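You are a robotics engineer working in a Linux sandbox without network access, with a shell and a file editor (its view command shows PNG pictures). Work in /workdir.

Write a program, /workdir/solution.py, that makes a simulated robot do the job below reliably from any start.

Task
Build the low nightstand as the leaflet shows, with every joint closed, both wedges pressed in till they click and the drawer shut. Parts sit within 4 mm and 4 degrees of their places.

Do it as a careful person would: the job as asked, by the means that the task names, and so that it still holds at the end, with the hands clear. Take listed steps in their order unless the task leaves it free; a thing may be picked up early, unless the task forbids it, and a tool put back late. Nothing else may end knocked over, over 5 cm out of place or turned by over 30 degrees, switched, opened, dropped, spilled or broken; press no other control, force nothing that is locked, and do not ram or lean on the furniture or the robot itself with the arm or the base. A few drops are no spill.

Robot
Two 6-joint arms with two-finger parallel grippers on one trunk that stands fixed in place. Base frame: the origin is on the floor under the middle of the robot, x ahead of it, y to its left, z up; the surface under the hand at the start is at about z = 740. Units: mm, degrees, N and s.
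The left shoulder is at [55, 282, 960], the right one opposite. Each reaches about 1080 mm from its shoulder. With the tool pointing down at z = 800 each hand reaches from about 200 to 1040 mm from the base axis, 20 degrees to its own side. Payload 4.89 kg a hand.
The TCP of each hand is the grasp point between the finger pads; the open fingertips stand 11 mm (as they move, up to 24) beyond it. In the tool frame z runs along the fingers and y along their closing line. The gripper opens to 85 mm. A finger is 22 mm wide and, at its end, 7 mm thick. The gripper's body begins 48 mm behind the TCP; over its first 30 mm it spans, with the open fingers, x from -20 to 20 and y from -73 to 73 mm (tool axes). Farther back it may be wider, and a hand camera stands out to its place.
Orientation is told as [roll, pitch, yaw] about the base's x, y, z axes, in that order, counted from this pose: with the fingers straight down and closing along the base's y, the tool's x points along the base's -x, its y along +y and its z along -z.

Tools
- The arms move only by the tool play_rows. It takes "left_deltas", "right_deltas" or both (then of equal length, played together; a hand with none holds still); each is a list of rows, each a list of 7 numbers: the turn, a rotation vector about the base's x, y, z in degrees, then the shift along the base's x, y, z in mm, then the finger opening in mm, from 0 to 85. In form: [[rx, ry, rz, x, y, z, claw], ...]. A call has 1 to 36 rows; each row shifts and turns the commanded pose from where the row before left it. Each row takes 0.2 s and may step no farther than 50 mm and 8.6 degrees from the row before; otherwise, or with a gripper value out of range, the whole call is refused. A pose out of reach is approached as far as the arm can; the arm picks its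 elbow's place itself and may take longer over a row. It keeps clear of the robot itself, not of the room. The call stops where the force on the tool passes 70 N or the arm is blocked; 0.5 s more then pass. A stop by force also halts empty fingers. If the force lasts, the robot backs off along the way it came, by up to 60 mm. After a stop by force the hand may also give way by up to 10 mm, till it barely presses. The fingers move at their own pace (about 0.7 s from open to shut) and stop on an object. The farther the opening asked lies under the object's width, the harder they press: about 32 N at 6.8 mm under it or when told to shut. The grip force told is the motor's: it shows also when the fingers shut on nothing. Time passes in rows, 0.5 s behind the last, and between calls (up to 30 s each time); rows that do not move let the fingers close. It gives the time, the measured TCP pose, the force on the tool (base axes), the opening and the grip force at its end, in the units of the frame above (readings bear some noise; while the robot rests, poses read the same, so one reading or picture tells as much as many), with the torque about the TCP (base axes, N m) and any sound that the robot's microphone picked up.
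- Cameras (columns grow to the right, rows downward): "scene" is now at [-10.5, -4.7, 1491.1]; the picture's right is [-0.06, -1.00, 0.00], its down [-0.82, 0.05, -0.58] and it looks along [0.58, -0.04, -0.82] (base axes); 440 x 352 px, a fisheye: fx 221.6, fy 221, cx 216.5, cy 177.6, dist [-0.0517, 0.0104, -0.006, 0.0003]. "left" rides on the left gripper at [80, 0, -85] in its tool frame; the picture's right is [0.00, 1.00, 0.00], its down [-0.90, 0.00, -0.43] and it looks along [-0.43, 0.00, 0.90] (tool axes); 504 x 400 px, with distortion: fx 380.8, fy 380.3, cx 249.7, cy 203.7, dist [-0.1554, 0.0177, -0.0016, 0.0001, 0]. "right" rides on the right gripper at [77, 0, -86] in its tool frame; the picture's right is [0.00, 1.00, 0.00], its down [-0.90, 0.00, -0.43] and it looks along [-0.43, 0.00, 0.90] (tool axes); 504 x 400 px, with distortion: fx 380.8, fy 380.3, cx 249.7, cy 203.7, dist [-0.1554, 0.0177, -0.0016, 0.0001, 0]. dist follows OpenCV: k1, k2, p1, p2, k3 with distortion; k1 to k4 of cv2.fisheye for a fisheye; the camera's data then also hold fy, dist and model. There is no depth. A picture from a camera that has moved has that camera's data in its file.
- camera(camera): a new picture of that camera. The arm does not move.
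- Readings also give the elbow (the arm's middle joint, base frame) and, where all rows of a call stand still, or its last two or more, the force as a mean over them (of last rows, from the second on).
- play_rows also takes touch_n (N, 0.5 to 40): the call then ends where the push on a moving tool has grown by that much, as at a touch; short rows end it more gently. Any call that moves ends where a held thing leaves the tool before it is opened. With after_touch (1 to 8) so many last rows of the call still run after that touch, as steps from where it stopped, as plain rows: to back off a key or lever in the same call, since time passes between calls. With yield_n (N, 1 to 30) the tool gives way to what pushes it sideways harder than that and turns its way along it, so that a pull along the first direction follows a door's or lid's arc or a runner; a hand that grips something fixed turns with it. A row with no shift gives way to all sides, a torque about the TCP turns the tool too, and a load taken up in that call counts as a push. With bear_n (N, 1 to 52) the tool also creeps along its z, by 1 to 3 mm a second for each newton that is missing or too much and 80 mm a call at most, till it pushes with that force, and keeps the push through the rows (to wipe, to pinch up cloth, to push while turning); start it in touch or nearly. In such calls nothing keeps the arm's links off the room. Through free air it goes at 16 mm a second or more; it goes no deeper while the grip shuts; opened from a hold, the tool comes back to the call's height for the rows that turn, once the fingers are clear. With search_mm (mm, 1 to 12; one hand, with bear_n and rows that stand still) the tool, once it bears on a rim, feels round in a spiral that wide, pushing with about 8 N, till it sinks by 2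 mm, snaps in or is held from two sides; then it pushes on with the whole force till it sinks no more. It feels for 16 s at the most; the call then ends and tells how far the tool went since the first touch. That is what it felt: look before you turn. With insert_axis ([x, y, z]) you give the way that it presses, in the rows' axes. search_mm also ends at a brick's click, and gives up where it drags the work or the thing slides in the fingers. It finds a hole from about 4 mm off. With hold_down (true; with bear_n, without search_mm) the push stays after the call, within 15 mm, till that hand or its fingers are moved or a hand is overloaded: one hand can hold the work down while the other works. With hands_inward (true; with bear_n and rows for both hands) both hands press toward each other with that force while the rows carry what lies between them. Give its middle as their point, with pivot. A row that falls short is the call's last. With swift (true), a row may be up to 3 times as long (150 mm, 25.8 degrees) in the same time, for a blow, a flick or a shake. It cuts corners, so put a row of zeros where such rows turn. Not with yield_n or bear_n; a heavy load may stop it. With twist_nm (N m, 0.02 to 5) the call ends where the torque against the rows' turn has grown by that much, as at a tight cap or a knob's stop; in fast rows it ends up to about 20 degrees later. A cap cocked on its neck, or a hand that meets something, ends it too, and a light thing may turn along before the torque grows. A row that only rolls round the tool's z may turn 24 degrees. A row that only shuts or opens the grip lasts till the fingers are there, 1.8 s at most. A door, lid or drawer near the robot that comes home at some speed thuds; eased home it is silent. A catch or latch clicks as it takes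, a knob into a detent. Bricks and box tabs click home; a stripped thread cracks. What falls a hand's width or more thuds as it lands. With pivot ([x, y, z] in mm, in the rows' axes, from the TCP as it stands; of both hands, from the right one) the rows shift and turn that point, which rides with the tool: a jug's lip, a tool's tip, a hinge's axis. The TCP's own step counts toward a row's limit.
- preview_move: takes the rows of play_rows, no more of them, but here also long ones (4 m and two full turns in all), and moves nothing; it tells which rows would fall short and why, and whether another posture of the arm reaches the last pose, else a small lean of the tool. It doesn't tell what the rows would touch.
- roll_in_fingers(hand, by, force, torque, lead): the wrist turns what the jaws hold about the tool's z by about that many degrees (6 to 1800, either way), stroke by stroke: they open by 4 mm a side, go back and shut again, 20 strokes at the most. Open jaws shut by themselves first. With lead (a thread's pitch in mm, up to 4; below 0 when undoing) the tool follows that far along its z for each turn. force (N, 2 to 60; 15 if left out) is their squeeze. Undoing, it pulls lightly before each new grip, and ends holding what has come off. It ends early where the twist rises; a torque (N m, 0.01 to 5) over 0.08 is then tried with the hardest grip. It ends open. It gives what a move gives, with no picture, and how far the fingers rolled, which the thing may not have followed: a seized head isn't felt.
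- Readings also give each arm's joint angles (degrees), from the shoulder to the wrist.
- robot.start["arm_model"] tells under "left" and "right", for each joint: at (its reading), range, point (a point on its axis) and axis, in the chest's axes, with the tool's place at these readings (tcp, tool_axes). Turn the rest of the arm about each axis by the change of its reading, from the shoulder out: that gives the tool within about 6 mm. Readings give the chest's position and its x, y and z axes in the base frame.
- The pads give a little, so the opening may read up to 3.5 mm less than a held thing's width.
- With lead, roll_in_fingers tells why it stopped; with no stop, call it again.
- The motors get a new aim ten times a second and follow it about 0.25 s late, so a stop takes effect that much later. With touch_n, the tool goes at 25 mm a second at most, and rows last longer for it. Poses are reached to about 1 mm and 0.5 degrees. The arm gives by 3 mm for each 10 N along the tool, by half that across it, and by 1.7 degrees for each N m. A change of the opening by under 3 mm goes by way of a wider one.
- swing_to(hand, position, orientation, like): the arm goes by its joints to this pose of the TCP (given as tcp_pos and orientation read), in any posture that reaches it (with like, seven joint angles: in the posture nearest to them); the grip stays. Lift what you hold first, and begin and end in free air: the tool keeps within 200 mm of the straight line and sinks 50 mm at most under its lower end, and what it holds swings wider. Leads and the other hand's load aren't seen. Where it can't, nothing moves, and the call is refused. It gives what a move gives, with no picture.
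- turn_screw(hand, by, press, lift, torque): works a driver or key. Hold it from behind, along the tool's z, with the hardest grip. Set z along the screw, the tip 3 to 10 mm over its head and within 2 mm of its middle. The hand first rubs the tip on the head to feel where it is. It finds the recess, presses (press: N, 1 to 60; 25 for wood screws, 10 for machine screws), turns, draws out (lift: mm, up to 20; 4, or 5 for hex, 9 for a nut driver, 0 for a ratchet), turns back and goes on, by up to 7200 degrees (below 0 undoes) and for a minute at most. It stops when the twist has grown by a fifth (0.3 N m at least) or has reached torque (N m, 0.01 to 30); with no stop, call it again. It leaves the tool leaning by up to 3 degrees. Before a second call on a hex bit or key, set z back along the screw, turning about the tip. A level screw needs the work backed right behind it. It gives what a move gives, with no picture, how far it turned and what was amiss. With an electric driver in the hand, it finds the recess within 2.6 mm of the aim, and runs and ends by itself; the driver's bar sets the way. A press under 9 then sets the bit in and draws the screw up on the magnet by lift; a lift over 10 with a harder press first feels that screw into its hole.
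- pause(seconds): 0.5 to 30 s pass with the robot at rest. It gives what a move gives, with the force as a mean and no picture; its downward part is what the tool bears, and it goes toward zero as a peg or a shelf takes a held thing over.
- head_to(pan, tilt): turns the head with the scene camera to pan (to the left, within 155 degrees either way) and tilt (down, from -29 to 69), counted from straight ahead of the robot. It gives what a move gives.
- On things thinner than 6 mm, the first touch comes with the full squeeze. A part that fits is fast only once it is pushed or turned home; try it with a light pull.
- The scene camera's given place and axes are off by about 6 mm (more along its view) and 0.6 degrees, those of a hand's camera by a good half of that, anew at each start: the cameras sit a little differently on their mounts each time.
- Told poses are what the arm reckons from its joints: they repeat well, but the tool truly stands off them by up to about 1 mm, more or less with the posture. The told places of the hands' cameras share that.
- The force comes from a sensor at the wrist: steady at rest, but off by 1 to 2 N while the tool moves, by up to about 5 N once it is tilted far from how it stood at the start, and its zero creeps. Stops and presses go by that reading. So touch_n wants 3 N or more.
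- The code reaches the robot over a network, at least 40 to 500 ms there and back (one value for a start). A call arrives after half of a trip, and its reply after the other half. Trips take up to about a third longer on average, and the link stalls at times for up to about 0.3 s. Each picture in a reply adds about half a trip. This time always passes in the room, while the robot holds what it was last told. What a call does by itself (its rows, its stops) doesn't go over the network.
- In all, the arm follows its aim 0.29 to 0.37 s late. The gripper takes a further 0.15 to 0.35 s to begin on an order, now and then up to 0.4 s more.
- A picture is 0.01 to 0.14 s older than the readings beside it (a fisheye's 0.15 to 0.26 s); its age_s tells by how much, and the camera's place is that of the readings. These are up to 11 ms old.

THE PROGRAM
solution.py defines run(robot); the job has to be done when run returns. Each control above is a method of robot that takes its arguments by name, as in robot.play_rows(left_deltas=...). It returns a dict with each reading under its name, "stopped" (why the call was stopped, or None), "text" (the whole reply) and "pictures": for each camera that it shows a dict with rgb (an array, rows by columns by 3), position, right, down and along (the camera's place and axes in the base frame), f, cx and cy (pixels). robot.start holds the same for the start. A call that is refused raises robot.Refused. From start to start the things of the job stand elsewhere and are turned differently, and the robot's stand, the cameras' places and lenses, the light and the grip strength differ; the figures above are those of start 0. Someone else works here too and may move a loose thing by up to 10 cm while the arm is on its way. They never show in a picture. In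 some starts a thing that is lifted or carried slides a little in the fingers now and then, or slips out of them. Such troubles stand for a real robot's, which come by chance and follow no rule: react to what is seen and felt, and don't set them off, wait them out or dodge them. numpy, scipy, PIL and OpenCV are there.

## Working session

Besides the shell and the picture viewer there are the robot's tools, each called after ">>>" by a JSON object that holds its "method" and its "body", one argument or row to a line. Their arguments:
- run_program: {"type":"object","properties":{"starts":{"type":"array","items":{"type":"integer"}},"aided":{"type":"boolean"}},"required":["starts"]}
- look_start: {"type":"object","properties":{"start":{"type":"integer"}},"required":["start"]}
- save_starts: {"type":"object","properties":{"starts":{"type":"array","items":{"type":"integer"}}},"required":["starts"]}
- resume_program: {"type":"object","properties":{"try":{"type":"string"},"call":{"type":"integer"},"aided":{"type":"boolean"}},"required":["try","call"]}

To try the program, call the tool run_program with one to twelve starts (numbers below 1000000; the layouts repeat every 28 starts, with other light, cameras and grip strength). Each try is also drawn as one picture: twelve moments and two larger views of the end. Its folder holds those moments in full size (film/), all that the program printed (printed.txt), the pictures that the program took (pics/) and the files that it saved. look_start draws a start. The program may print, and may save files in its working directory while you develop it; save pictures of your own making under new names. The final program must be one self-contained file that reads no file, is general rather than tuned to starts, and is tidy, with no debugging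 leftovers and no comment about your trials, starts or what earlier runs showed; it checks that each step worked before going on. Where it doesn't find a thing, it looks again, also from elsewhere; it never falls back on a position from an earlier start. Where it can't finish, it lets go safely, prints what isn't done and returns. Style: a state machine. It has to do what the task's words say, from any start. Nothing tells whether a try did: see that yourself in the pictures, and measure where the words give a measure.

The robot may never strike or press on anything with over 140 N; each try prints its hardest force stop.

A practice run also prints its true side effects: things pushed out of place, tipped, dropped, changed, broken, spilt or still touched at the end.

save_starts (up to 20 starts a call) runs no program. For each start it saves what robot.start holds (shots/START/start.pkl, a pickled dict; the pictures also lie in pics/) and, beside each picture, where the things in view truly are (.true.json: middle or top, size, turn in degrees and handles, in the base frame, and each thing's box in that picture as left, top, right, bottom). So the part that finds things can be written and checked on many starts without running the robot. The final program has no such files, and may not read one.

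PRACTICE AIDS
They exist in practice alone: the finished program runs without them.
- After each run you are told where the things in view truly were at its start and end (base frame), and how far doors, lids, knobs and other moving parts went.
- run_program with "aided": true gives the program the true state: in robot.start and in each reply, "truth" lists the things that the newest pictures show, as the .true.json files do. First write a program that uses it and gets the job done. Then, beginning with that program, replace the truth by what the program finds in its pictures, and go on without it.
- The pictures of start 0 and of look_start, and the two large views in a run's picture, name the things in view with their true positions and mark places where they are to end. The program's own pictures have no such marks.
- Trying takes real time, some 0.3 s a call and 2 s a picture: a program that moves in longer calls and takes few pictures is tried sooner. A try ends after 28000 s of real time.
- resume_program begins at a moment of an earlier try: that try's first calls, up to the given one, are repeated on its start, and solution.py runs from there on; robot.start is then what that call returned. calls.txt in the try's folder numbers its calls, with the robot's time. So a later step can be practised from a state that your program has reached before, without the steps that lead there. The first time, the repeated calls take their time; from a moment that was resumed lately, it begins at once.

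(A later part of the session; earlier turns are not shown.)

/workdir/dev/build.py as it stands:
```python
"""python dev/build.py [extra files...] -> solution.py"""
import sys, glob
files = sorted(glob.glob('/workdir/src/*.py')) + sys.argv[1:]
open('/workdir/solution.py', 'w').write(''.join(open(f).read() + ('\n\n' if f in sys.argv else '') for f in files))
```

```bash
cd /workdir; ls; wc -l src/*.py; cat dev/mk.sh; cat dev/last.sh; cat dev/main.py; cat dev/hook.py
```

```text
__pycache__
bak
dev
pics
runs
shots
solution.py
src
start0
   257 src/a_geometry.py
    96 src/a_kinematics.py
    55 src/b_parts.py
   316 src/c_vision.py
   281 src/d_motion.py
    32 src/e_bench.py
   242 src/f_finding.py
   116 src/g_grasps.py
   344 src/h_planning.py
   150 src/i_handling.py
   228 src/j_joints.py
   178 src/z_machine.py
  2295 total
#!/bin/bash
# mk.sh [run-prefix call] [extra python]: dev build, optionally resuming from the last state at that call
cd /workdir; : > /tmp/extra.py
if [ -n "$1" ] && [ "$1" != - ]; then f=$(ls -tr /workdir/runs/$1*/state_$(printf %04d $2)_${4:-}*.pkl | tail -1); echo "RESUME = '$f'" >> /tmp/extra.py; echo $f; fi
[ -n "$3" ] && echo "$3" >> /tmp/extra.py
python dev/build.py dev/hook.py dev/main.py /tmp/extra.py && python -m py_compile solution.py
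#!/bin/bash
# last.sh [n] [width] [run-prefix] [grep]: a run's log, shortened
d=$(ls -d /workdir/runs/${3:-}* | tail -1); echo $d
sed -e "s/; the commanded pose now lies on the row's line, as far along as the tool got//; s/the force on the tool changed by as much as was asked/TOUCH/; s/ (right hand)//; s/ (left hand)//; s/; the commanded pose is now the measured one//; s/, / /g; s/camera{'camera': /cam /" $d/log.txt | grep -E "${4:-.}" | tail -n ${1:-60} | cut -c1-${2:-300}
import os
os.makedirs('ov', exist_ok=True)
def draw(v, things, all_things, sc=2, span=2):
    im = cv2.resize(np.ascontiguousarray(v.rgb[:, :, ::-1]), None, fx=sc, fy=sc, interpolation=cv2.INTER_CUBIC)
    for t in things:
        m = EdgeMatch(v, t, all_things, span)
        for p, o, w in zip(m.pixels, m.offsets, m.weights):
            c = (255, 0, 0) if w < .2 else (0, 255, 0) if abs(o) < .7 else (0, 0, 255)
            cv2.circle(im, tuple(np.round(((p + .5) * sc - .5) * 16).astype(int)), 16, c, -1, cv2.LINE_AA, 4)
    return np.ascontiguousarray(im[::-1, ::-1])
def rel(a, b):
    d = inv(a) @ b
    return np.r_[d[:3, 3], turn_vector(d[:3, :3])].round(1)
def truth_of(thing):
    ts = [t for t in (ROBOT.truth or []) if thing.name.split()[-1] in t['name']]
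    if not ts: return ''
    t = min(ts, key=lambda t: norm(np.array(t['centre']) - thing.middle))
    return f"mine-true {(thing.middle - t['centre']).round(1).tolist()} tilt {t['tilt']}"
_refit = refit
def refit(views, thing, spread, things, guesses):
    before, pivot = thing.pose, pivot_of(thing)
    out = _refit(views, thing, spread, things, guesses)
    log('   FIT', thing.name, len(views), 'n=%d share=%.2f' % out, 'moved', rel(pivot, thing.pose @ inv(before) @ pivot), truth_of(thing))
    cv2.imwrite(f'ov/{ROBOT.n:04d}_{thing.name.split()[-1]}.jpg', np.hstack([draw(v, [thing], things) for v in views[-2:]]))
    return out
_confirm_all = confirm_all
def confirm_all(views, spreads):
    before = {t: (t.pose, pivot_of(t)) for t in spreads}; things = views[0].hand.bench.things
    try: _confirm_all(views, spreads)
    finally:
        for t, (p, v) in before.items():
            log('   ALL', t.name, len(views), 'n=%d share=%.2f' % support(views, [t], things), 'moved', rel(v, t.pose @ inv(p) @ v), truth_of(t))
        log('   view errors', [v.own_error.round(1).tolist()[:3] for v in views])
        cv2.imwrite(f'ov/{ROBOT.n:04d}_all.jpg', np.hstack([draw(v, list(spreads), things) for v in views]))
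_look_into = look_into
def look_into(q, *a):
    d = q.doubt(); t0 = time.process_time(); views = _look_into(q, *a); log('   doubt %.2f -> %.2f with %d views, %.1fs' % (d, q.doubt(), len(views), time.process_time() - t0)); return views
_glide = Hand.glide
def glide(self, *a, **k):
    _glide(self, *a, **k)
    f = sys._getframe(1)
    if f.f_code.co_name == 'align': log('      align', f.f_locals['self'].error(self.load, f.f_locals['by']).round(2).tolist())
Hand.glide = glide
_advance = Builder.advance
def advance(self):
    if self.state.name != 'PLAN':
        g = self.grasps
        if self.state.name not in ('PICK_UP', 'HAND_OVER'): self.grasps = None
        tr = self.troubles
        if self.state.name != 'RECOVER': self.troubles = [(s, Trouble(str(t))) for s, t in tr]
        if self.state.name not in ('PICK_UP', 'HAND_OVER', 'RECOVER'): save_state(ROBOT, self, self.state.name)
        self.grasps = g; self.troubles = tr
    s = self.state; t0 = time.process_time(); miss = list(self.missing)
    if s.name not in ('CHOOSE', 'PLAN', 'RECOVER'): log('##', ROBOT.n, s.name, self.joint and self.joint.name, 't=%.0f' % ROBOT.t)
    _advance(self)
    if self.state.name == 'RECOVER': log('!! TROUBLE', ROBOT.n, s.name, self.troubles[-1][1])
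    if s.name == 'FIND' and miss and self.state.name != 'RECOVER': t = miss[0]; log('   FOUND', t.name, t.middle.round(), truth_of(t), '%.1fs' % (time.process_time() - t0))
    if s.name == 'SURVEY': log([h.mount_error for h in self.bench.hands], [(t.name, t.middle.round().tolist()) for t in self.bench.things])
    if s.name == 'CHECK' and self.joint.part: log('   CHECKED', self.joint.name, self.state.name, self.joint.error(self.joint.part).round(1).tolist(), rel(self.joint.seat, self.joint.part.local))
    if s.name == 'TOW': log('   TOWED', pose_text(self.bench.base.pose))
    if s.name == 'PLAN' and self.state.name == 'SLIDE': log('   STEP SLIDE', self.step.part.name, self.step.by.round(), self.step.tool[:3, 2], '%.1fs' % (time.process_time() - t0))
    if s.name == 'PLAN' and self.state.name != 'RECOVER' and self.step is not None and hasattr(self.step, 'hold'):
        g = self.grasps; i = self.step.hold[1]
        log('   STEP', self.state.name, 'hand', self.step.hold[0], 'w', g.widths[i], 'cover %.2f' % g.covers[i], g.poses[i][:3, 3].round(), g.poses[i][:3, 2], 'station', None if self.step.station is None else place(self.step.station, self.part.shape.centroid).round(), self.step.taken, '%.1fs' % (time.process_time() - t0))
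Builder.advance = advance
def run(robot):
    global ROBOT
    ROBOT = Proxy(robot)
    if RESUME:
        builder = load_state(ROBOT, RESUME)
        if 'left_tcp_pos' in robot.start:
            for h in builder.bench.hands: h.read(robot.start)
        patch(builder)
    else: builder = Builder(ROBOT)
    try:
        while builder.state is not State.END and not until(builder): builder.advance()
        after(builder)
    except Exception:
        log(traceback.format_exc()[-700:]); print('CRASH')
    print('calls', ROBOT.n, 't', ROBOT.t, 'made', sum(j.closed for j in builder.joints))
RESUME = None
def patch(builder): upgrade(builder)
def until(builder): return False
def after(builder): pass

# ---- development aids (never part of the final program) ----
import pickle, time, sys, traceback
np.set_printoptions(suppress=True, linewidth=220, precision=2)
LOG = open('log.txt', 'w', buffering=1)
def log(*a): print(*a, file=LOG)
class Proxy:
    def __init__(s, robot, n=0):
        s._r, s.n, s.start, s.Refused, s.truth, s.t = robot, n, robot.start, robot.Refused, None, 0
    def __getattr__(s, name):
        f = getattr(s._r, name)
        def call(**k):
            t0 = time.time()
            s.n += 1
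            try: r = f(**k)
            except s.Refused as e:
                log(s.n, name, 'REFUSED', e); raise
            if r.get('truth'): s.truth = r['truth']
            o = {a: (np.round(b, 2).tolist() if not isinstance(b, (str, bool)) else b) for a, b in k.items() if not a.endswith('_deltas')}
            msg = ''
            for h in ('left', 'right'):
                if h + '_deltas' in k:
                    d = np.array(k[h + '_deltas'])
                    msg += f" {h[0].upper()}x{len(d)} d={d[:, 3:6].sum(0).round(1).tolist()} c={d[-1, 6]:.0f} -> {r[h + '_tcp_pos']} {r[h + '_orientation']} F{r[h + '_wrist_force']} M{r[h + '_moment']} w={r[h + '_width']} g={r[h + '_grip_force']}"
            extra = [l for l in r['text'].split('\n') if l and not l.startswith(('time', 'left_', 'right_', 'chest', 'head ', 'left joints', 'right joints'))] if name != 'camera' else ''
            s.t = r.get('time', s.t)
            log(f"{s.n} t={s.t} {name if name != 'play_rows' else ''}{o or ''}{msg}", extra or '')
            return r
        return call
class _P(pickle.Pickler):
    def persistent_id(s, o):
        if isinstance(o, Proxy): return 'ROBOT'
        if isinstance(o, (type, Shape)) or type(o).__name__ in ('Kind', 'function'):
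            for k, v in globals().items():
                if v is o: return k
class _U(pickle.Unpickler):
    def persistent_load(s, k): return s.robot if k == 'ROBOT' else globals()[k]
def save_state(robot, obj, tag):
    with open(f'state_{robot.n:04d}_{tag}.pkl', 'wb') as f: _P(f).dump(obj)
def load_state(robot, path):
    u = _U(open(path, 'rb')); u.robot = robot
    if robot is not None: robot.n = int(path.split('state_')[1][:4])
    b = u.load(); b.state = State[path.split('state_')[1][5:-4]]
    return b
def pose_text(T):
    return f"{T[:3, 3].round(1).tolist()} rot {turn_vector(T[:3, :3]).round(2).tolist()}"
def upgrade(builder):
    """bring the pickled state up to date with the source"""
    b = builder.bench; old = {j.name: j for j in builder.joints}; new = leaflet(b)
    for j in new:
        if j.name in old:
            o = old[j.name]; j.part = o.part; j.closed = getattr(o, 'closed', bool(o.part))
            for k in ('presses', 'clicks_before'):
                if hasattr(o, k): setattr(j, k, getattr(o, k))
            if builder.joint is o: builder.joint = j
    builder.joints = new; builder.troubles = []; builder.states = 0
    for o, k, v in [(builder, 'missing', {}), (builder, 'path', None), (b, 'attempt', None), (b, 'failed', []), (b, 'clicks', 0)] + [(t, 'rested', None) for t in b.things]:
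        if not hasattr(o, k): setattr(o, k, v)
```

```bash
cd /workdir; cat src/a_geometry.py src/b_parts.py
```

```text
import collections
import copy
import enum
import functools
import itertools

import cv2
import numpy as np
from scipy.optimize import least_squares
from scipy.sparse.csgraph import dijkstra
from scipy.spatial import ConvexHull
from scipy.spatial.transform import Rotation

# ---------------------------------------------------------------------------
# Frames (4 x 4 matrices; mm and degrees)
# ---------------------------------------------------------------------------
X, Y, Z = np.eye(3)
TOOL_DOWN = np.diag([-1.0, 1.0, -1.0])
inv = np.linalg.inv
norm = np.linalg.norm


def frame(rotation=None, origin=(0, 0, 0)):
    out = np.eye(4)
    if rotation is not None:
        out[:3, :3] = rotation
    out[:3, 3] = origin
    return out


def shift(x=0.0, y=0.0, z=0.0):
    return frame(None, (x, y, z))


def turn(vector):
    return Rotation.from_rotvec(np.array(vector, float), degrees=True).as_matrix()


def spin(axis, degrees):
    return frame(turn(np.asarray(axis) * degrees))


def turn_vector(rotation):
    return Rotation.from_matrix(rotation).as_rotvec(degrees=True)


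def small_move(six):
    return frame(turn(six[3:]), six[:3])


def moved(pose, by):
    """The pose shifted along the axes that it is given in."""
    return frame(pose[:3, :3], pose[:3, 3] + by)


def place(pose, points):
    return np.asarray(points, float) @ pose[:3, :3].T + pose[:3, 3]


def unit(vector):
    return np.asarray(vector, float) / norm(vector)


def wrap(degrees):
    return (degrees + 180.0) % 360.0 - 180.0


def heading(pose):
    return np.degrees(np.arctan2(pose[1, 0], pose[0, 0]))


def gap(a, b):
    """Distance and angle between two poses."""
    return norm(a[:3, 3] - b[:3, 3]), norm(turn_vector(a[:3, :3] @ b[:3, :3].T))


def blend(a, b, share):
    rotation = turn(share * turn_vector(b[:3, :3] @ a[:3, :3].T)) @ a[:3, :3]
    return frame(rotation, a[:3, 3] + share * (b[:3, 3] - a[:3, 3]))


def tool_at(origin, lean=0.0, yaw=0.0, roll=0.0):
    """A tool that points down, is leant forward, then yawed, and is rolled about its own z."""
    return frame(turn(Z * yaw) @ turn(-Y * lean) @ TOOL_DOWN @ turn(Z * roll), origin)


def tool_along(origin, pointing, camera_side):
    """A tool with its fingers along one direction and its camera toward another."""
    z = unit(pointing)
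    x = unit(np.asarray(camera_side, float) - z * np.dot(camera_side, z))
    return frame(np.column_stack([x, np.cross(z, x), z]), origin)


# ---------------------------------------------------------------------------
# Shapes: boxes (x0, x1, y0, y1, z0, z1) with boxes cut out of them
# ---------------------------------------------------------------------------
class Shape:
    def __init__(self, solids, cuts=()):
        self.solids = np.sort(np.reshape(np.array(solids, float), (-1, 3, 2)), 2)
        self.cuts = np.sort(np.reshape(np.array(cuts, float), (-1, 3, 2)), 2)
        self.lines = [np.unique(np.concatenate([self.solids, self.cuts])[:, a]) for a in range(3)]
        self.boxes = self._merge(self._cells()) if len(cuts) else self.solids
        self.low, self.high = self.boxes[:, :, 0].min(0), self.boxes[:, :, 1].max(0)
        self.middle = (self.low + self.high) / 2
        self.corners = np.array([c for box in self.boxes for c in itertools.product(*box)])
        volumes = np.diff(self.boxes).prod((1, 2))
        self.volume, self.centroid = volumes.sum(), np.average(self.boxes.mean(2), 0, volumes)

    def _cells(self):
        """Which cells of the grid of all box faces are filled."""
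        middles = np.stack(np.meshgrid(*[(g[1:] + g[:-1]) / 2 for g in self.lines], indexing="ij"), -1)

        def within(boxes):
            cell = middles[..., None, :]
            return ((cell > boxes[:, :, 0]) & (cell < boxes[:, :, 1])).all(-1).any(-1)

        return within(self.solids) & ~within(self.cuts)

    def _merge(self, left):
        boxes = []
        while left.any():
            low = np.argwhere(left)[0]
            high = low + 1
            for axis in (2, 1, 0):
                while high[axis] < left.shape[axis]:
                    high[axis] += 1
                    if not left[tuple(map(slice, low, high))].all():
                        high[axis] -= 1
                        break
            left[tuple(map(slice, low, high))] = False
            boxes.append([(self.lines[a][low[a]], self.lines[a][high[a]]) for a in range(3)])
        return np.array(boxes)

    def edges(self):
        filled, edges = np.pad(self._cells(), 1), []
        for a in range(3):
            b, c = (a + 1) % 3, (a + 2) % 3
            cells = np.transpose(filled, (a, b, c)).astype(int)
            around = cells[:, 1:, 1:] + cells[:, :-1, 1:] + cells[:, 1:, :-1] + cells[:, :-1, :-1]
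            for j, k in np.ndindex(around.shape[1:]):
                steps = np.diff(around[:, j, k] % 2)
                for first, last in zip(np.flatnonzero(steps > 0), np.flatnonzero(steps < 0)):
                    edge = np.zeros((2, 3))
                    edge[:, a] = self.lines[a][[first, last]]
                    edge[:, b], edge[:, c] = self.lines[b][j], self.lines[c][k]
                    edges.append(edge)
        return np.array(edges)

    def rests(self):
        """The ways to lie on a level surface: (rotation, degrees of tilt that it takes to topple)."""
        rests = []
        for plane in np.unique(ConvexHull(self.corners).equations.round(5), axis=0):
            rotation = Rotation.align_vectors([-Z], [plane[:3]])[0].as_matrix()
            corners = (self.corners - self.centroid) @ rotation.T
            height = -corners[:, 2].min()
            foot = ConvexHull(corners[corners[:, 2] < 0.1 - height, :2])
            steadiness = np.degrees(np.arctan2(-foot.equations[:, 2].max(), height))
            if steadiness > 4:
                rests.append((rotation, steadiness))
        return sorted(rests, key=lambda rest: -rest[1])

    def lying(self, rotation, spot):
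        """The pose, so turned, that has its centroid over the spot and its lowest point at the spot's height."""
        pose = frame(rotation, spot - rotation @ self.centroid)
        pose[2, 3] = spot[2] - (self.corners @ rotation[2]).min()
        return pose

    def edge_points(self, spacing, margin=1.0):
        """Points along all edges, with the edges' directions."""
        points, directions = [], []
        for start, end in self.edges:
            length = norm(end - start)
            if length > 2 * margin + 1:
                count = max(1, round((length - 2 * margin) / spacing))
                along = margin + (np.arange(count) + 0.5) * (length - 2 * margin) / count
                points.append(start + np.outer(along / length, end - start))
                directions.append(np.tile((end - start) / length, (count, 1)))
        return np.concatenate(points), np.concatenate(directions)

    def distance(self, points):
        """Distance from points in the shape's frame; below 0 inside."""
        p = points[:, None, :]
        out = np.maximum(self.boxes[:, :, 0] - p, p - self.boxes[:, :, 1])
        return (norm(np.maximum(out, 0), axis=2) + np.minimum(out.max(2), 0)).min(1)

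    def hides(self, eye, points):
        """Which points lie behind the shape, seen from the eye (all in the shape's frame)."""
        rays = points - eye
        rays[np.abs(rays) < 1e-9] = 1e-9
        cuts = (self.boxes - eye[:, None])[None] / rays[:, None, :, None]
        enter = np.minimum(cuts[..., 0], cuts[..., 1]).max(2)
        leave = np.maximum(cuts[..., 0], cuts[..., 1]).min(2)
        length = norm(rays, axis=1)[:, None]
        return (((np.minimum(leave, 1) - enter) * length > 0.05) & (leave > 0)
                & ((1 - enter) * length > 0.6)).any(1)


def mirrored(boxes):
    return [(x0, x1, -y1, -y0, z0, z1) for x0, x1, y0, y1, z0, z1 in boxes]


class Solids:
    """Boxes with rounded edges, for collision checks. A leading array axis may count poses."""

    def __init__(self, centres, axes, halves, radii):
        count = centres.shape[:-1]
        self.centres, self.axes = centres, np.broadcast_to(axes, count + (3, 3))
        self.halves, self.radii = np.broadcast_to(halves, count + (3,)), np.broadcast_to(radii, count)

    @classmethod
    def of(cls, shape, poses):
        rotations = poses[..., None, :3, :3]
        centres = (rotations @ shape.boxes.mean(2)[..., None])[..., 0] + poses[..., None, :3, 3]
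        return cls(centres, rotations, np.diff(shape.boxes)[..., 0] / 2, 0.0)

    @classmethod
    def rods(cls, starts, ends, radii):
        length = norm(ends - starts, axis=-1, keepdims=True)
        z = (ends - starts) / length
        x = np.cross(z, [0.31, 0.57, 0.76])
        x /= norm(x, axis=-1, keepdims=True)
        return cls((starts + ends) / 2, np.stack([x, np.cross(z, x), z], -1), length * Z / 2, np.array(radii))

    @classmethod
    def joined(cls, groups):
        axis = groups[0].radii.ndim - 1
        return cls(*[np.concatenate([getattr(group, name) for group in groups], axis)
                     for name in ("centres", "axes", "halves", "radii")])

    def over(self, count):
        """The arrays with a leading axis of so many poses."""
        size = (count, self.radii.shape[-1])
        return [np.broadcast_to(a, size + tail) for a, tail in
                ((self.centres, (3,)), (self.axes, (3, 3)), (self.halves, (3,)), (self.radii, ()))]

    def clearance(self, other, cap):
        """For each pose the least gap to the other solids (by separating axes), up to the cap."""
        count = len(self.centres) if self.radii.ndim > 1 else 1
        (ca, ra, ha, sa), (cb, rb, hb, sb) = self.over(count), other.over(count)
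        local = (ca[:, :, None, None, :] - cb[:, None, :, None, :]) @ rb[:, None]
        rough = (norm(np.maximum(np.abs(local[..., 0, :]) - hb[:, None], 0), axis=-1)
                 - (norm(ha, axis=-1) + sa)[:, :, None] - sb[:, None])
        n, i, j = np.nonzero(rough < cap)
        out = np.full(count, float(cap))
        if len(n):
            a, b = ra[n, i].swapaxes(1, 2), rb[n, j].swapaxes(1, 2)
            apart = ca[n, i] - cb[n, j]
            outside = local[n, i, j] - np.clip(local[n, i, j], -hb[n, j, None], hb[n, j, None])
            ways = np.concatenate([a, b, np.cross(a[:, :, None], b[:, None]).reshape(-1, 9, 3), outside @ b], 1)
            length = norm(ways, axis=2, keepdims=True)
            ways = np.where(length > 1e-6, ways / np.maximum(length, 1e-6), a[:, :1])
            gaps = (np.abs(ways @ apart[..., None]) - np.abs(ways @ ra[n, i]) @ ha[n, i, :, None]
                    - np.abs(ways @ rb[n, j]) @ hb[n, j, :, None])
            np.minimum.at(out, n, gaps.max((1, 2)) - sa[n, i] - sb[n, j])
        return out


# ---------------------------------------------------------------------------
# The parts, each in the axes of the finished nightstand: x to its back, y to its left, z up
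# ---------------------------------------------------------------------------
BASE = Shape([(-125, 125, -150, 150, 0, 38)],
             [(102, 118, 123, 143, 3, 38), (102, 118, -143, -123, 3, 38)])
POST = Shape([(-15, 15, -17, 17, 0, 270), (-8, 8, -10, 10, -34, 298)],
             [(-4.4, 4.4, 10, 17, 0, 270), (-2.3, 2.3, -10, 10, 282, 298)])
BOARD = Shape([(-4, 4, -121.5, 121.5, 0, 90)])
ARM_SOLIDS = [(-216, 15, -17, 17, 0, 28), (-216, -15.2, -17, -1, -80, 0), (-211, -20, -1, 27, -10, 0),
              (-215, -20, -1, 33, -80, -73), (-215, -20, -1, 17.5, -73, -60)]
ARM_CUTS = [(-8.2, 8.2, -10.3, 10.3, 0, 28), (-140, -60, 9, 17, 0, 28)]
RIGHT_ARM = Shape(ARM_SOLIDS, ARM_CUTS)
LEFT_ARM = Shape(mirrored(ARM_SOLIDS), mirrored(ARM_CUTS))
WEDGE = Shape([(-3, 3, -9.5, 9.5, 0, 34)])
PANEL = Shape([(-114.5, 114.5, -114.5, 114.5, 0, 14), (-37, 37, 114.5, 122.5, 0, 14), (-37, 37, -122.5, -114.5, 0, 14)])
DRAWER = Shape([(-18, 0, -150, 150, 0, 99.5), (0, 195, -112.8, 112.8, 0, 52)], [(0, 187, -104.5, 104.5, 5, 52)])
WEDGE_BLOCK = Shape([(-20, 20, -60, 60, 0, 20)])
PANEL_SLOT = 75.0
RACK = Shape([(-70, 70, -100, 100, 0, 27)],
             [(-70, 70, y - 4.5, y + 4.5, 6, 27) for y in (-75, -25, 25)] + [(-70, 70, PANEL_SLOT - 7.5, PANEL_SLOT + 7.5, 6, 27)])
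TABLE_Z = 740.0
TABLE = Shape([(690, 1400, -740, 553, TABLE_Z - 60, TABLE_Z)])
BACKDROP = Shape([(1175, 1400, -740, -100, TABLE_Z, 1150), (1350, 1400, -900, 900, TABLE_Z, 1800)])


class Thing:
    """Something on the table, or in a hand, or seated in the base (its carrier)."""

    def __init__(self, name, shape, pose):
        self.name, self.shape, self.local, self.carrier = name, shape, pose, None
        self.rested = None                   # where it lay before it was picked up
        self.clamped = self.held_width = 0   # the width between the faces that are gripped, and the opening read

    @property
    def pose(self):
        return self.local if self.carrier is None else self.carrier.pose @ self.local

    @pose.setter
    def pose(self, pose):
        self.local = pose if self.carrier is None else inv(self.carrier.pose) @ pose

    @property
    def middle(self):
        return place(self.pose, self.shape.middle)

    @property
    def corners(self):
        return place(self.pose, self.shape.corners)

    def pass_to(self, carrier):
        pose = self.pose
        self.carrier = carrier
        self.pose = pose
```

```bash
cd /workdir; cat src/c_vision.py src/a_kinematics.py
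```

```text
# ---------------------------------------------------------------------------
# Seeing: the edges of known shapes are fitted to the pictures
# ---------------------------------------------------------------------------
class View:
    """A picture, the lens that took it and where that stood."""

    def __init__(self, picture, hand=None):
        axes = np.column_stack([picture["right"], picture["down"], picture["along"]])
        self.told = frame(Rotation.from_matrix(axes).as_matrix(), picture["position"])
        self.hand, self.own_error = hand, np.zeros(6)
        self.pose = self.told @ small_move(hand.mount_error) if hand else self.told
        self.focal = np.array([picture["f"], picture.get("fy", picture["f"])])
        self.centre = np.array([picture["cx"], picture["cy"]])
        self.dist = np.array(picture["dist"], float)
        self.fisheye = picture.get("model") == "fisheye"
        self.rgb = np.asarray(picture["rgb"])
        self.size = np.array(self.rgb.shape[1::-1])
        logs = np.log(cv2.GaussianBlur(self.rgb.astype(np.float32), (0, 0), 0.6) + 40)
        self.tones = np.dstack([logs.mean(2), 1.2 * (logs[..., 0] - logs[..., 2]),
                                1.2 * (logs[..., 1] - logs.mean(2))]).astype(np.float32)
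        self.screens = []

    def from_pose(self, pose):
        """The same lens standing elsewhere."""
        view = copy.copy(self)
        view.pose = pose
        return view

    def project(self, points):
        """Pixels of points in the base frame, and which of them fall in the picture."""
        q = (points - self.pose[:3, 3]) @ self.pose[:3, :3]
        depth = np.maximum(q[..., 2], 1e-3)
        x, y = q[..., 0] / depth, q[..., 1] / depth
        r2 = x * x + y * y
        if self.fisheye:
            r = np.sqrt(r2) + 1e-9
            angle = np.arctan(r)
            scale = angle * np.polyval([*self.dist[::-1], 1], angle * angle) / r
            flat, fair = np.stack([x * scale, y * scale], -1), r2 < 6
        else:
            k1, k2, p1, p2, k3 = self.dist
            fair, r2 = r2 < 1.3, np.minimum(r2, 1.3)
            scale = 1 + r2 * (k1 + r2 * (k2 + r2 * k3))
            flat = np.stack([x * scale + 2 * p1 * x * y + p2 * (r2 + 2 * x * x),
                             y * scale + 2 * p2 * x * y + p1 * (r2 + 2 * y * y)], -1)
        pixels = flat * self.focal + self.centre
        return pixels, fair & (q[..., 2] > 20) & (pixels > 3).all(-1) & (pixels < self.size - 4).all(-1)

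    def sees(self, points, things):
        """Which points are in the picture and not behind a hand or one of the (shape, pose) things."""
        seen = self.project(points)[1]
        for shape, pose in itertools.chain(things, self.screens):
            if seen.any():
                back = inv(pose)
                seen[seen] = ~shape.hides(place(back, self.pose[:3, 3]), place(back, points[seen]))
        return seen

    def across(self, points, directions):
        """Pixels of edge points, the edges' normals in the picture, and which edges show their length."""
        pixels = self.project(points)[0]
        along = self.project(points + directions)[0] - pixels
        length = norm(along, axis=-1) + 1e-9
        head_on = length * norm(points - self.pose[:3, 3], axis=-1) / self.focal[0] < 0.3
        return pixels, np.stack([-along[..., 1], along[..., 0]], -1) / length[..., None], ~head_on

    def find_edges(self, pixels, normals, span):
        """The offset along each normal to the likeliest edge within the span, and its strength."""
        steps = np.arange(-span - 1.5, span + 1.6, 0.5)
        sideways = np.stack([normals[:, 1], -normals[:, 0]], -1)
        grid = (pixels[:, None, None] + steps[None, :, None, None] * normals[:, None, None]
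                + np.array([-2.0, -1, 0, 1, 2])[None, None, :, None] * sideways[:, None, None])
        grid = grid.reshape(len(pixels), -1, 2).astype(np.float32)
        profile = cv2.remap(self.tones, grid[..., 0], grid[..., 1], cv2.INTER_CUBIC,
                            borderMode=cv2.BORDER_REPLICATE).reshape(len(pixels), len(steps), 5, 3).mean(2)
        slope = norm(profile[:, 4:] - profile[:, :-4], axis=2) / 2
        before, here, after = slope[:, :-2], slope[:, 1:-1], slope[:, 2:]
        offsets = steps[3:-3]
        score = ((here >= before) & (here > after)) * here / (here + 0.05) * np.exp(-(offsets / span) ** 2)
        rows, best = np.arange(len(pixels)), score.argmax(1)
        before, here, after = before[rows, best], here[rows, best], after[rows, best]
        fine = 0.25 * (before - after) / np.minimum(before - 2 * here + after, -1e-9)
        return offsets[best] + np.clip(fine, -0.25, 0.25), here * (score[rows, best] > 0)


class Outline:
    """The edge points of a thing that a view should show, with their pixels, the edges' normals there,
    and how far each edge moves along its normal for a shift of the point (px/mm)."""

    def __init__(self, view, thing, things):
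        pose, shape = thing.pose, thing.shape
        scale = max(shape.distance(place(inv(pose), view.pose[None, :3, 3]))[0], 110) / view.focal[0]
        local, directions = shape.edge_points(6 * scale, 2 * scale)
        points = place(pose, local)
        pixels, normals, lengthwise = view.across(points, directions @ pose[:3, :3].T)
        keep = view.sees(points, [(t.shape, t.pose) for t in {thing, *things}]) & lengthwise
        self.points, self.pixels, self.normals = points[keep], pixels[keep], normals[keep]
        self.slopes = np.stack([((view.project(self.points + 0.1 * axis)[0] - self.pixels) * self.normals).sum(1)
                                for axis in np.eye(3)], 1) * 10

    def slopes_in(self, pivot):
        """How far the edges move for a small move of the thing, given in the pivot's frame."""
        turning = np.cross(self.points - pivot[:3, 3], self.slopes) * np.radians(1)
        return np.hstack([self.slopes @ pivot[:3, :3], turning @ pivot[:3, :3]])


class EdgeMatch(Outline):
    """An outline with, for each point, the offset to the edge found near it (px) and a weight."""

    def __init__(self, view, thing, things, span):
        super().__init__(view, thing, things)
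        self.offsets = self.weights = np.zeros(0)
        if len(self.points):
            self.offsets, strength = view.find_edges(self.pixels, self.normals, span)
            self.weights = (np.clip((strength - 0.008) / 0.04, 0, 1)
                            * np.clip(1 - (self.offsets / max(1.2 * span, 1.5)) ** 2, 0, 1) ** 2)


def support(views, members, things):
    """How many edge points of the members the views should show, and the share that they do show."""
    matches = [EdgeMatch(view, member, things, 1.5) for view in views for member in members]
    count = sum(len(match.weights) for match in matches)
    return count, sum(match.weights.sum() for match in matches) / max(count, 1)


RESTING = (30, 30, 0.05, 0.01, 0.01, 15)   # how far a thing on a level surface may be from its guess,
SETTLED = (3, 3, 0.05, 0.01, 0.01, 1.5)    # one that has been seen there before,
SEATED = (1.5, 1.5, 1, 0.6, 0.6, 1)        # one in its joint,
ASKEW = (3, 3, 3, 2, 2, 2)                 # one that leans on something,
HELD = (4, 1, 4, 0.5, 5, 0.5)              # and one between the pads, in the tool's axes
MOUNT_SPREAD = np.array([5, 5, 5, 0.6, 0.6, 0.6])
VIEW_SPREAD = np.array([0.8, 0.8, 0.8, 0.08, 0.08, 0.08])
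EDGE_NOISE, FEW_POINTS = 1.5, 12
SHOWN, WELL_SHOWN = 0.55, 0.75   # shares of a thing's edges that the pictures show if it is where it is thought to be


def pivot_of(thing):
    """The frame that a thing's leeway is given in."""
    if isinstance(thing.carrier, Hand):
        return thing.carrier.pose @ shift(z=10)
    return frame(thing.carrier and thing.carrier.pose[:3, :3], thing.middle)


def knowledge(view, spreads, things):
    """What a view tells about small moves of the things, whatever its own error: an information matrix."""
    blocks = []
    for i, thing in enumerate(spreads):
        outline = Outline(view, thing, things)
        blocks.append(np.zeros((len(outline.points), 6 * len(spreads) + 6)))
        blocks[-1][:, 6 * i:6 * i + 6], blocks[-1][:, -6:] = outline.slopes_in(pivot_of(thing)), outline.slopes_in(view.pose)
    normal = np.vstack(blocks).T @ np.vstack(blocks) * 0.5 / EDGE_NOISE ** 2
    return normal[:-6, :-6] - normal[:-6, -6:] @ np.linalg.solve(normal[-6:, -6:] + np.diag(VIEW_SPREAD ** -2), normal[-6:, :-6])


class Question:
    """Where points of the first of some things are, as against the nearest of the others if there are any.
    The rows of scales weigh the directions: each is a direction over the error that it tolerates."""

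    def __init__(self, spreads, things, points, scales=np.eye(3)):
        self.spreads, self.things, self.points = spreads, things, np.asarray(points)
        self.known = np.diag(np.concatenate(list(spreads.values())) ** -2.0)
        asked, *others = spreads
        moves = np.zeros((len(points), 3, len(spreads), 6))
        for move, point in zip(moves, self.points):
            nearest = sorted(others, key=lambda other: norm(other.middle - point))[:1]
            for thing, sign in zip([asked, *nearest], (1, -1)):
                axes, lever = pivot_of(thing)[:3, :3], point - pivot_of(thing)[:3, 3]
                move[:, list(spreads).index(thing)] = sign * np.hstack([axes, np.radians(np.cross(axes.T, lever).T)])
        self.moves = (scales @ moves.reshape(len(points), 3, -1)).reshape(-1, len(self.known))

    def add(self, view):
        self.known = self.known + knowledge(view, self.spreads, self.things)

    def doubt(self, view=None):
        """The uncertainty that is left, or would be with a further view, as a share of what is tolerated."""
        known = self.known + (knowledge(view, self.spreads, self.things) if view else 0)
        return float(np.sqrt(np.sum(self.moves @ inv(known) * self.moves) / len(self.points)))


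def fit(views, spreads, things, spans=(4, 3, 2, 1.5, 1.5), calibrate=False):
    """Moves things until their edges lie on those in the views. spreads gives for each of them the
    leeway (mm and degrees) in the axes of its carrier, or else of the room. What a thing carries
    moves with it. With calibrate, the errors of the cameras' mounts are found as well."""
    pivots = {thing: pivot_of(thing) for thing in spreads}
    rests = {thing: inv(pivots[thing]) @ thing.pose for thing in spreads}
    errors = {thing: np.zeros(6) for thing in spreads}
    leeway = dict(spreads)
    for view in views:
        errors[view], leeway[view] = view.own_error, VIEW_SPREAD
        if calibrate:
            errors[view.hand], leeway[view.hand] = view.hand.mount_error.copy(), MOUNT_SPREAD
    columns = {key: np.arange(6) + 6 * i for i, key in enumerate(errors)}
    prior = np.concatenate([1.0 / np.square(leeway[key]) for key in errors])
    for span in spans:
        normal, pull = np.diag(prior), -prior * np.concatenate(list(errors.values()))
        for view, thing in itertools.product(views, spreads):
            for member in [thing] + [t for t in things if t.carrier is thing and t not in spreads]:
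                match = EdgeMatch(view, member, things, span)
                by_camera = -match.slopes_in(view.pose)
                keys = [thing, view] + [view.hand] * calibrate
                slopes = np.hstack([match.slopes_in(pivots[thing]), by_camera] + [by_camera] * calibrate)
                weighted, at = slopes.T * match.weights / EDGE_NOISE ** 2, np.concatenate([columns[k] for k in keys])
                normal[np.ix_(at, at)] += weighted @ slopes
                pull[at] += weighted @ match.offsets
        step = np.linalg.solve(normal, pull)
        for key in errors:
            errors[key] += step[columns[key]]
        for thing in spreads:
            thing.pose = pivots[thing] @ small_move(errors[thing]) @ rests[thing]
        for view in views:
            if calibrate:
                view.hand.mount_error = errors[view.hand].copy()
            view.pose = view.told @ small_move(view.hand.mount_error) @ small_move(errors[view])


def refit(views, thing, spread, things, guesses):
    """Fits a thing from where it should be and, if it does not show well there, from each of the guessed
    small moves. Gives the count and the share of the edge points shown."""
    before, pivot, best = thing.pose, pivot_of(thing), None
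    for attempt, guess in enumerate([np.zeros(6), np.zeros(6), *guesses]):
        thing.pose = pivot @ small_move(guess) @ inv(pivot) @ before
        fit(views, {thing: spread}, things, (12, 9, 6, 4, 3, 2, 1.5) if attempt else (6, 4, 3, 2, 1.5))
        count, share = support(views, [thing], things)
        score = count * (share - 0.4)
        if best is None or score > best[0] + 0.05 * abs(best[0]) + 1:
            best = score, thing.pose, count, share
        if best[3] > WELL_SHOWN and attempt == 1:
            break
    thing.pose = best[1]
    return best[2:]


class Plan:
    """What the views show of a level patch of the room, as seen from straight above."""
    CELL, WAYS = 2.0, 8

    def __init__(self, views, middle, reach, known):
        self.cells = int(reach / self.CELL)
        steps = np.arange(-self.cells, self.cells + 1) * self.CELL
        self.ground = np.stack(np.meshgrid(middle[0] + steps, middle[1] + steps), -1)
        self.views = [(view, self._open_pixels(view, known), self._woodiness(view)) for view in views]
        self.levels = {}

    @staticmethod
    def _open_pixels(view, known):
        mask = np.ones(view.rgb.shape[:2], np.float32)
        for shape, pose in [(t.shape, t.pose) for t in known] + view.screens:
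            for box in shape.boxes:
                corners = place(pose, list(itertools.product(*box)))
                ahead = (corners - view.pose[:3, 3]) @ view.pose[:3, 2] > 15
                if ahead.sum() > 2 and view.project(corners)[1].any():
                    hull = cv2.convexHull(view.project(corners[ahead])[0].clip(-2000, 2000).astype(np.int32))
                    cv2.fillConvexPoly(mask, hull, 0.0)
        return cv2.erode(mask, np.ones((3, 3)))

    @staticmethod
    def _woodiness(view):
        warmth = cv2.GaussianBlur(view.tones[..., 1], (0, 0), 1.0)
        return np.clip((warmth - np.percentile(warmth, 25) - 0.08) / 0.15, 0, 1)

    def level(self, z):
        """Evidence, in the plane at this height, for an edge of each direction, and lastly for wood."""
        z = round(z)
        if z not in self.levels:
            total, weight = np.zeros((self.WAYS + 1, *self.ground.shape[:2]), np.float32), 0.0
            for view, open_pixels, wood in self.views:
                pixels, inside = view.project(np.dstack([self.ground, np.full(self.ground.shape[:2], z)]))
                pixels = pixels.astype(np.float32)
                tones, valid, wood = [cv2.remap(image, pixels, None, cv2.INTER_LINEAR)
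                                      for image in (view.tones, open_pixels, wood)]
                valid = cv2.erode(valid * inside, np.ones((3, 3)))
                gx, gy = cv2.Sobel(tones, -1, 1, 0) / 8, cv2.Sobel(tones, -1, 0, 1) / 8
                for way in range(self.WAYS):
                    c, s = np.cos(np.pi * way / self.WAYS), np.sin(np.pi * way / self.WAYS)
                    edge = np.maximum(norm(gy * c - gx * s, axis=2) - norm(gx * c + gy * s, axis=2), 0)
                    total[way] += cv2.GaussianBlur(edge / (edge + 0.04), (0, 0), 0.8) * valid
                total[-1] += wood * valid
                weight = weight + valid
            total[:-1] = (total[:-1] + 0.03) / (weight + 0.3)
            total[-1] = (total[-1] + 0.15) / (weight + 0.3)
            self.levels[z] = total
        return self.levels[z]

    def candidates(self, shape, rotation, surface, yaws, count):
        """The likeliest poses of a shape that rests on the surface so turned, and by one of the yaws."""
        lying = frame(rotation, -rotation @ shape.middle)
        lying[2, 3] += surface - place(lying, shape.corners)[:, 2].min()
        size = norm(shape.high - shape.low)
        points, directions = shape.edge_points(size / 22)
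        above = place(inv(lying), [0, 0, 1e5])
        shown = ~shape.hides(above, points + 0.8 * lying[2, :3]) & (np.abs(directions @ lying[2, :3]) < 0.5)
        points, directions = place(lying, points[shown]), directions[shown] @ rotation.T
        tops = place(lying, shape.boxes.mean(2)[:, None] + np.diff(shape.boxes)[:, None, :, 0] * np.array(
            [0.5 * lying[2, :3] + (1 - np.abs(lying[2, :3])) * f for f in np.linspace(-0.4, 0.4, 5)])).reshape(-1, 3)
        margin = int(size / 2 / self.CELL) + 1
        width = 2 * (self.cells - margin) + 1
        found = []
        for yaw in yaws:
            turned = turn(Z * yaw)
            ways = np.round(np.arctan2(*(directions @ turned.T)[:, 1::-1].T) / np.pi * self.WAYS).astype(int)
            score = np.zeros((width, width), np.float32)
            for group, layers, worth in ((points, ways % self.WAYS, 1.0), (tops, [-1] * len(tops), 0.25)):
                for (x, y, z), layer in zip(group @ turned.T, layers):
                    i, j = margin + round(y / self.CELL), margin + round(x / self.CELL)
                    score += self.level(z)[layer, i:i + width, j:j + width] * (worth / len(group))
            for _ in range(2):
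                i, j = np.unravel_index(score.argmax(), score.shape)
                found.append((score[i, j], frame(turned, (*self.ground[i + margin, j + margin], 0)) @ lying))
                score[max(i - 3, 0):i + 4, max(j - 3, 0):j + 4] = 0
        best = []
        for score, pose in sorted(found, key=lambda entry: -entry[0]):
            if len(best) < count and all(np.abs(place(pose, shape.corners) - place(other, shape.corners)).max() > 14
                                         for _, other in best):
                best.append((score, pose))
        return best


# ---------------------------------------------------------------------------
# The robot's body
# ---------------------------------------------------------------------------
UPPER_ARM, FOREARM, WRIST_OFFSET, WRIST_LINK, TOOL_LENGTH = 425.0, 392.2, 134.0, 100.0, 242.0
JOINT_LOW = np.array([-60.0, -40, 0, -60, 16, -173])
JOINT_HIGH = np.array([100.0, 100, 150, 265, 164, 173])
PAD_LENGTH, PAD_WIDTH = 37.5, 22.0
CAMERA_SHAPE = Shape([(66, 102, -20, 20, -118, -80), (38, 66, -10, 10, -128, -100)])


def tip_reach(opening):
    """How far the fingertips stand beyond the TCP."""
    return float(np.interp(opening, [0, 15, 34, 50, 60, 70, 85], [24.3, 24.1, 22.8, 20.6, 18.6, 16, 11]))


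@functools.lru_cache(None)
def hand_shape(opening, slack=0.0):
    """The fingers and the gripper's body in the tool frame, grown by the slack."""
    w, tip, s = opening / 2, tip_reach(opening), slack
    finger = [(-11 - s, 11 + s, w - s, w + 7 + s, tip - 38, tip + s),
              (-11 - s, 11 + s, w + 7, w + 14 + s, tip - 38, tip - 6 + s),
              (-15 - s, 15 + s, w + 2 - s, w + 22 + s, tip - 50, tip - 29 + s),
              (-20 - s, 20 + s, w + 2 - s, w + 31.5 + s, tip - 66, tip - 43 + s)]
    body = [(-20 - s, 20 + s, -60 - 0.35 * w - s, 60 + 0.35 * w + s, -95, tip - 66 + s),
            (-38, 38, -38, 38, -135, -95), (-58, -35, -20, 20, -118, -76)]
    return Shape(finger + mirrored(finger) + body)


class Arm:
    """Kinematics of one arm with its elbow up; joint angles come six to a row."""

    def __init__(self, side):
        self.mirror = np.array([1.0, 1.0 if side == "right" else -1.0, 1.0])
        self.shoulder = np.array([60.0, -420.0, 960.0])

    def _mirrored(self, poses):
        signs = np.append(self.mirror, 1)
        return poses * signs[:, None] * signs

    def _chain(self, joints):
        q = np.radians(joints).T[..., None]
        out, side = np.cos(q[0]) * X + np.sin(q[0]) * Y, np.cos(q[0]) * Y - np.sin(q[0]) * X
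        elbow = self.shoulder + UPPER_ARM * (np.sin(q[1]) * out + np.cos(q[1]) * Z)
        wrist = elbow + FOREARM * (np.sin(q[1] + q[2]) * out + np.cos(q[1] + q[2]) * Z)
        pitch = q[1] + q[2] - q[3]
        link = np.cos(pitch) * out - np.sin(pitch) * Z
        z = np.cos(q[4]) * side - np.sin(q[4]) * (np.sin(pitch) * out + np.cos(pitch) * Z)
        x = -np.cos(q[5]) * link - np.sin(q[5]) * np.cross(z, link)
        return side, elbow, wrist, link, wrist + WRIST_OFFSET * side + WRIST_LINK * link, x, z

    def tools(self, joints):
        centre, x, z = self._chain(joints)[-3:]
        poses = np.tile(np.eye(4), (len(joints), 1, 1))
        poses[:, :3] = np.stack([x, np.cross(z, x), z, centre + TOOL_LENGTH * z], -1)
        return self._mirrored(poses)

    def joints(self, tools):
        """Joint angles for the tool poses, and their slack: degrees within the limits, or half the spare reach."""
        tools = self._mirrored(tools)
        x, z = tools[:, :3, 0], tools[:, :3, 2]
        centre = tools[:, :3, 3] - TOOL_LENGTH * z - self.shoulder
        radius = np.maximum(norm(centre[:, :2], axis=1), WRIST_OFFSET + 1)
        swing = np.arctan2(centre[:, 1], centre[:, 0]) - np.arcsin(WRIST_OFFSET / radius)
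        out = np.outer(np.cos(swing), X) + np.outer(np.sin(swing), Y)
        bend = np.arccos(np.clip((z * np.cross(Z, out)).sum(1), -1, 1))
        pitch = np.arctan2(-(z * out).sum(1), -z[:, 2])
        link = np.cos(pitch)[:, None] * out - np.outer(np.sin(pitch), Z)
        wrist = centre - WRIST_LINK * link
        far, high = (wrist * out).sum(1), wrist[:, 2]
        cosine = (far ** 2 + high ** 2 - UPPER_ARM ** 2 - FOREARM ** 2) / (2 * UPPER_ARM * FOREARM)
        elbow = np.arccos(np.clip(cosine, -1, 1))
        lift = np.arctan2(far, high) - np.arctan2(FOREARM * np.sin(elbow), UPPER_ARM + FOREARM * np.cos(elbow))
        roll = np.arctan2(-(x * np.cross(z, link)).sum(1), -(x * link).sum(1))
        joints = np.degrees(np.column_stack([swing, lift, elbow, lift + elbow - pitch, bend, roll]))
        joints[:, 3] = wrap(joints[:, 3] - 100) + 100
        spare_reach = UPPER_ARM + FOREARM - 5 - np.hypot(far, high)
        return joints, np.minimum(np.minimum(joints - JOINT_LOW, JOINT_HIGH - joints).min(1), spare_reach / 2)

    def wrists(self, joints):
        """The two ends of the wrist: the tip of the forearm, and the root of the hand."""
        _, elbow, wrist, _, centre, _, _ = self._chain(joints)
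        return np.stack([wrist + 0.1 * (wrist - elbow), centre], 1) * self.mirror

    def links(self, joints):
        """The upper arm and forearm, and the wrist, as two sets of solids."""
        side, elbow, wrist, link, centre, _, z = self._chain(joints)
        inner = wrist + WRIST_OFFSET * side
        long = [(self.shoulder + 138 * side, elbow + 138 * side, 56), (elbow + 10 * side, elbow + 150 * side, 60),
                (elbow + 4 * side, wrist + 0.1 * (wrist - elbow) + 4 * side, 60)]
        short = [(wrist - 12 * side, inner - 6 * side, 43), (inner - 10 * link, centre + 2 * link, 43),
                 (centre - 20 * z, centre + 110 * z, 42)]
        return [Solids.rods(np.stack([rod[0] for rod in rods], 1) * self.mirror,
                            np.stack([rod[1] for rod in rods], 1) * self.mirror, [rod[2] for rod in rods])
                for rods in (long, short)]
```

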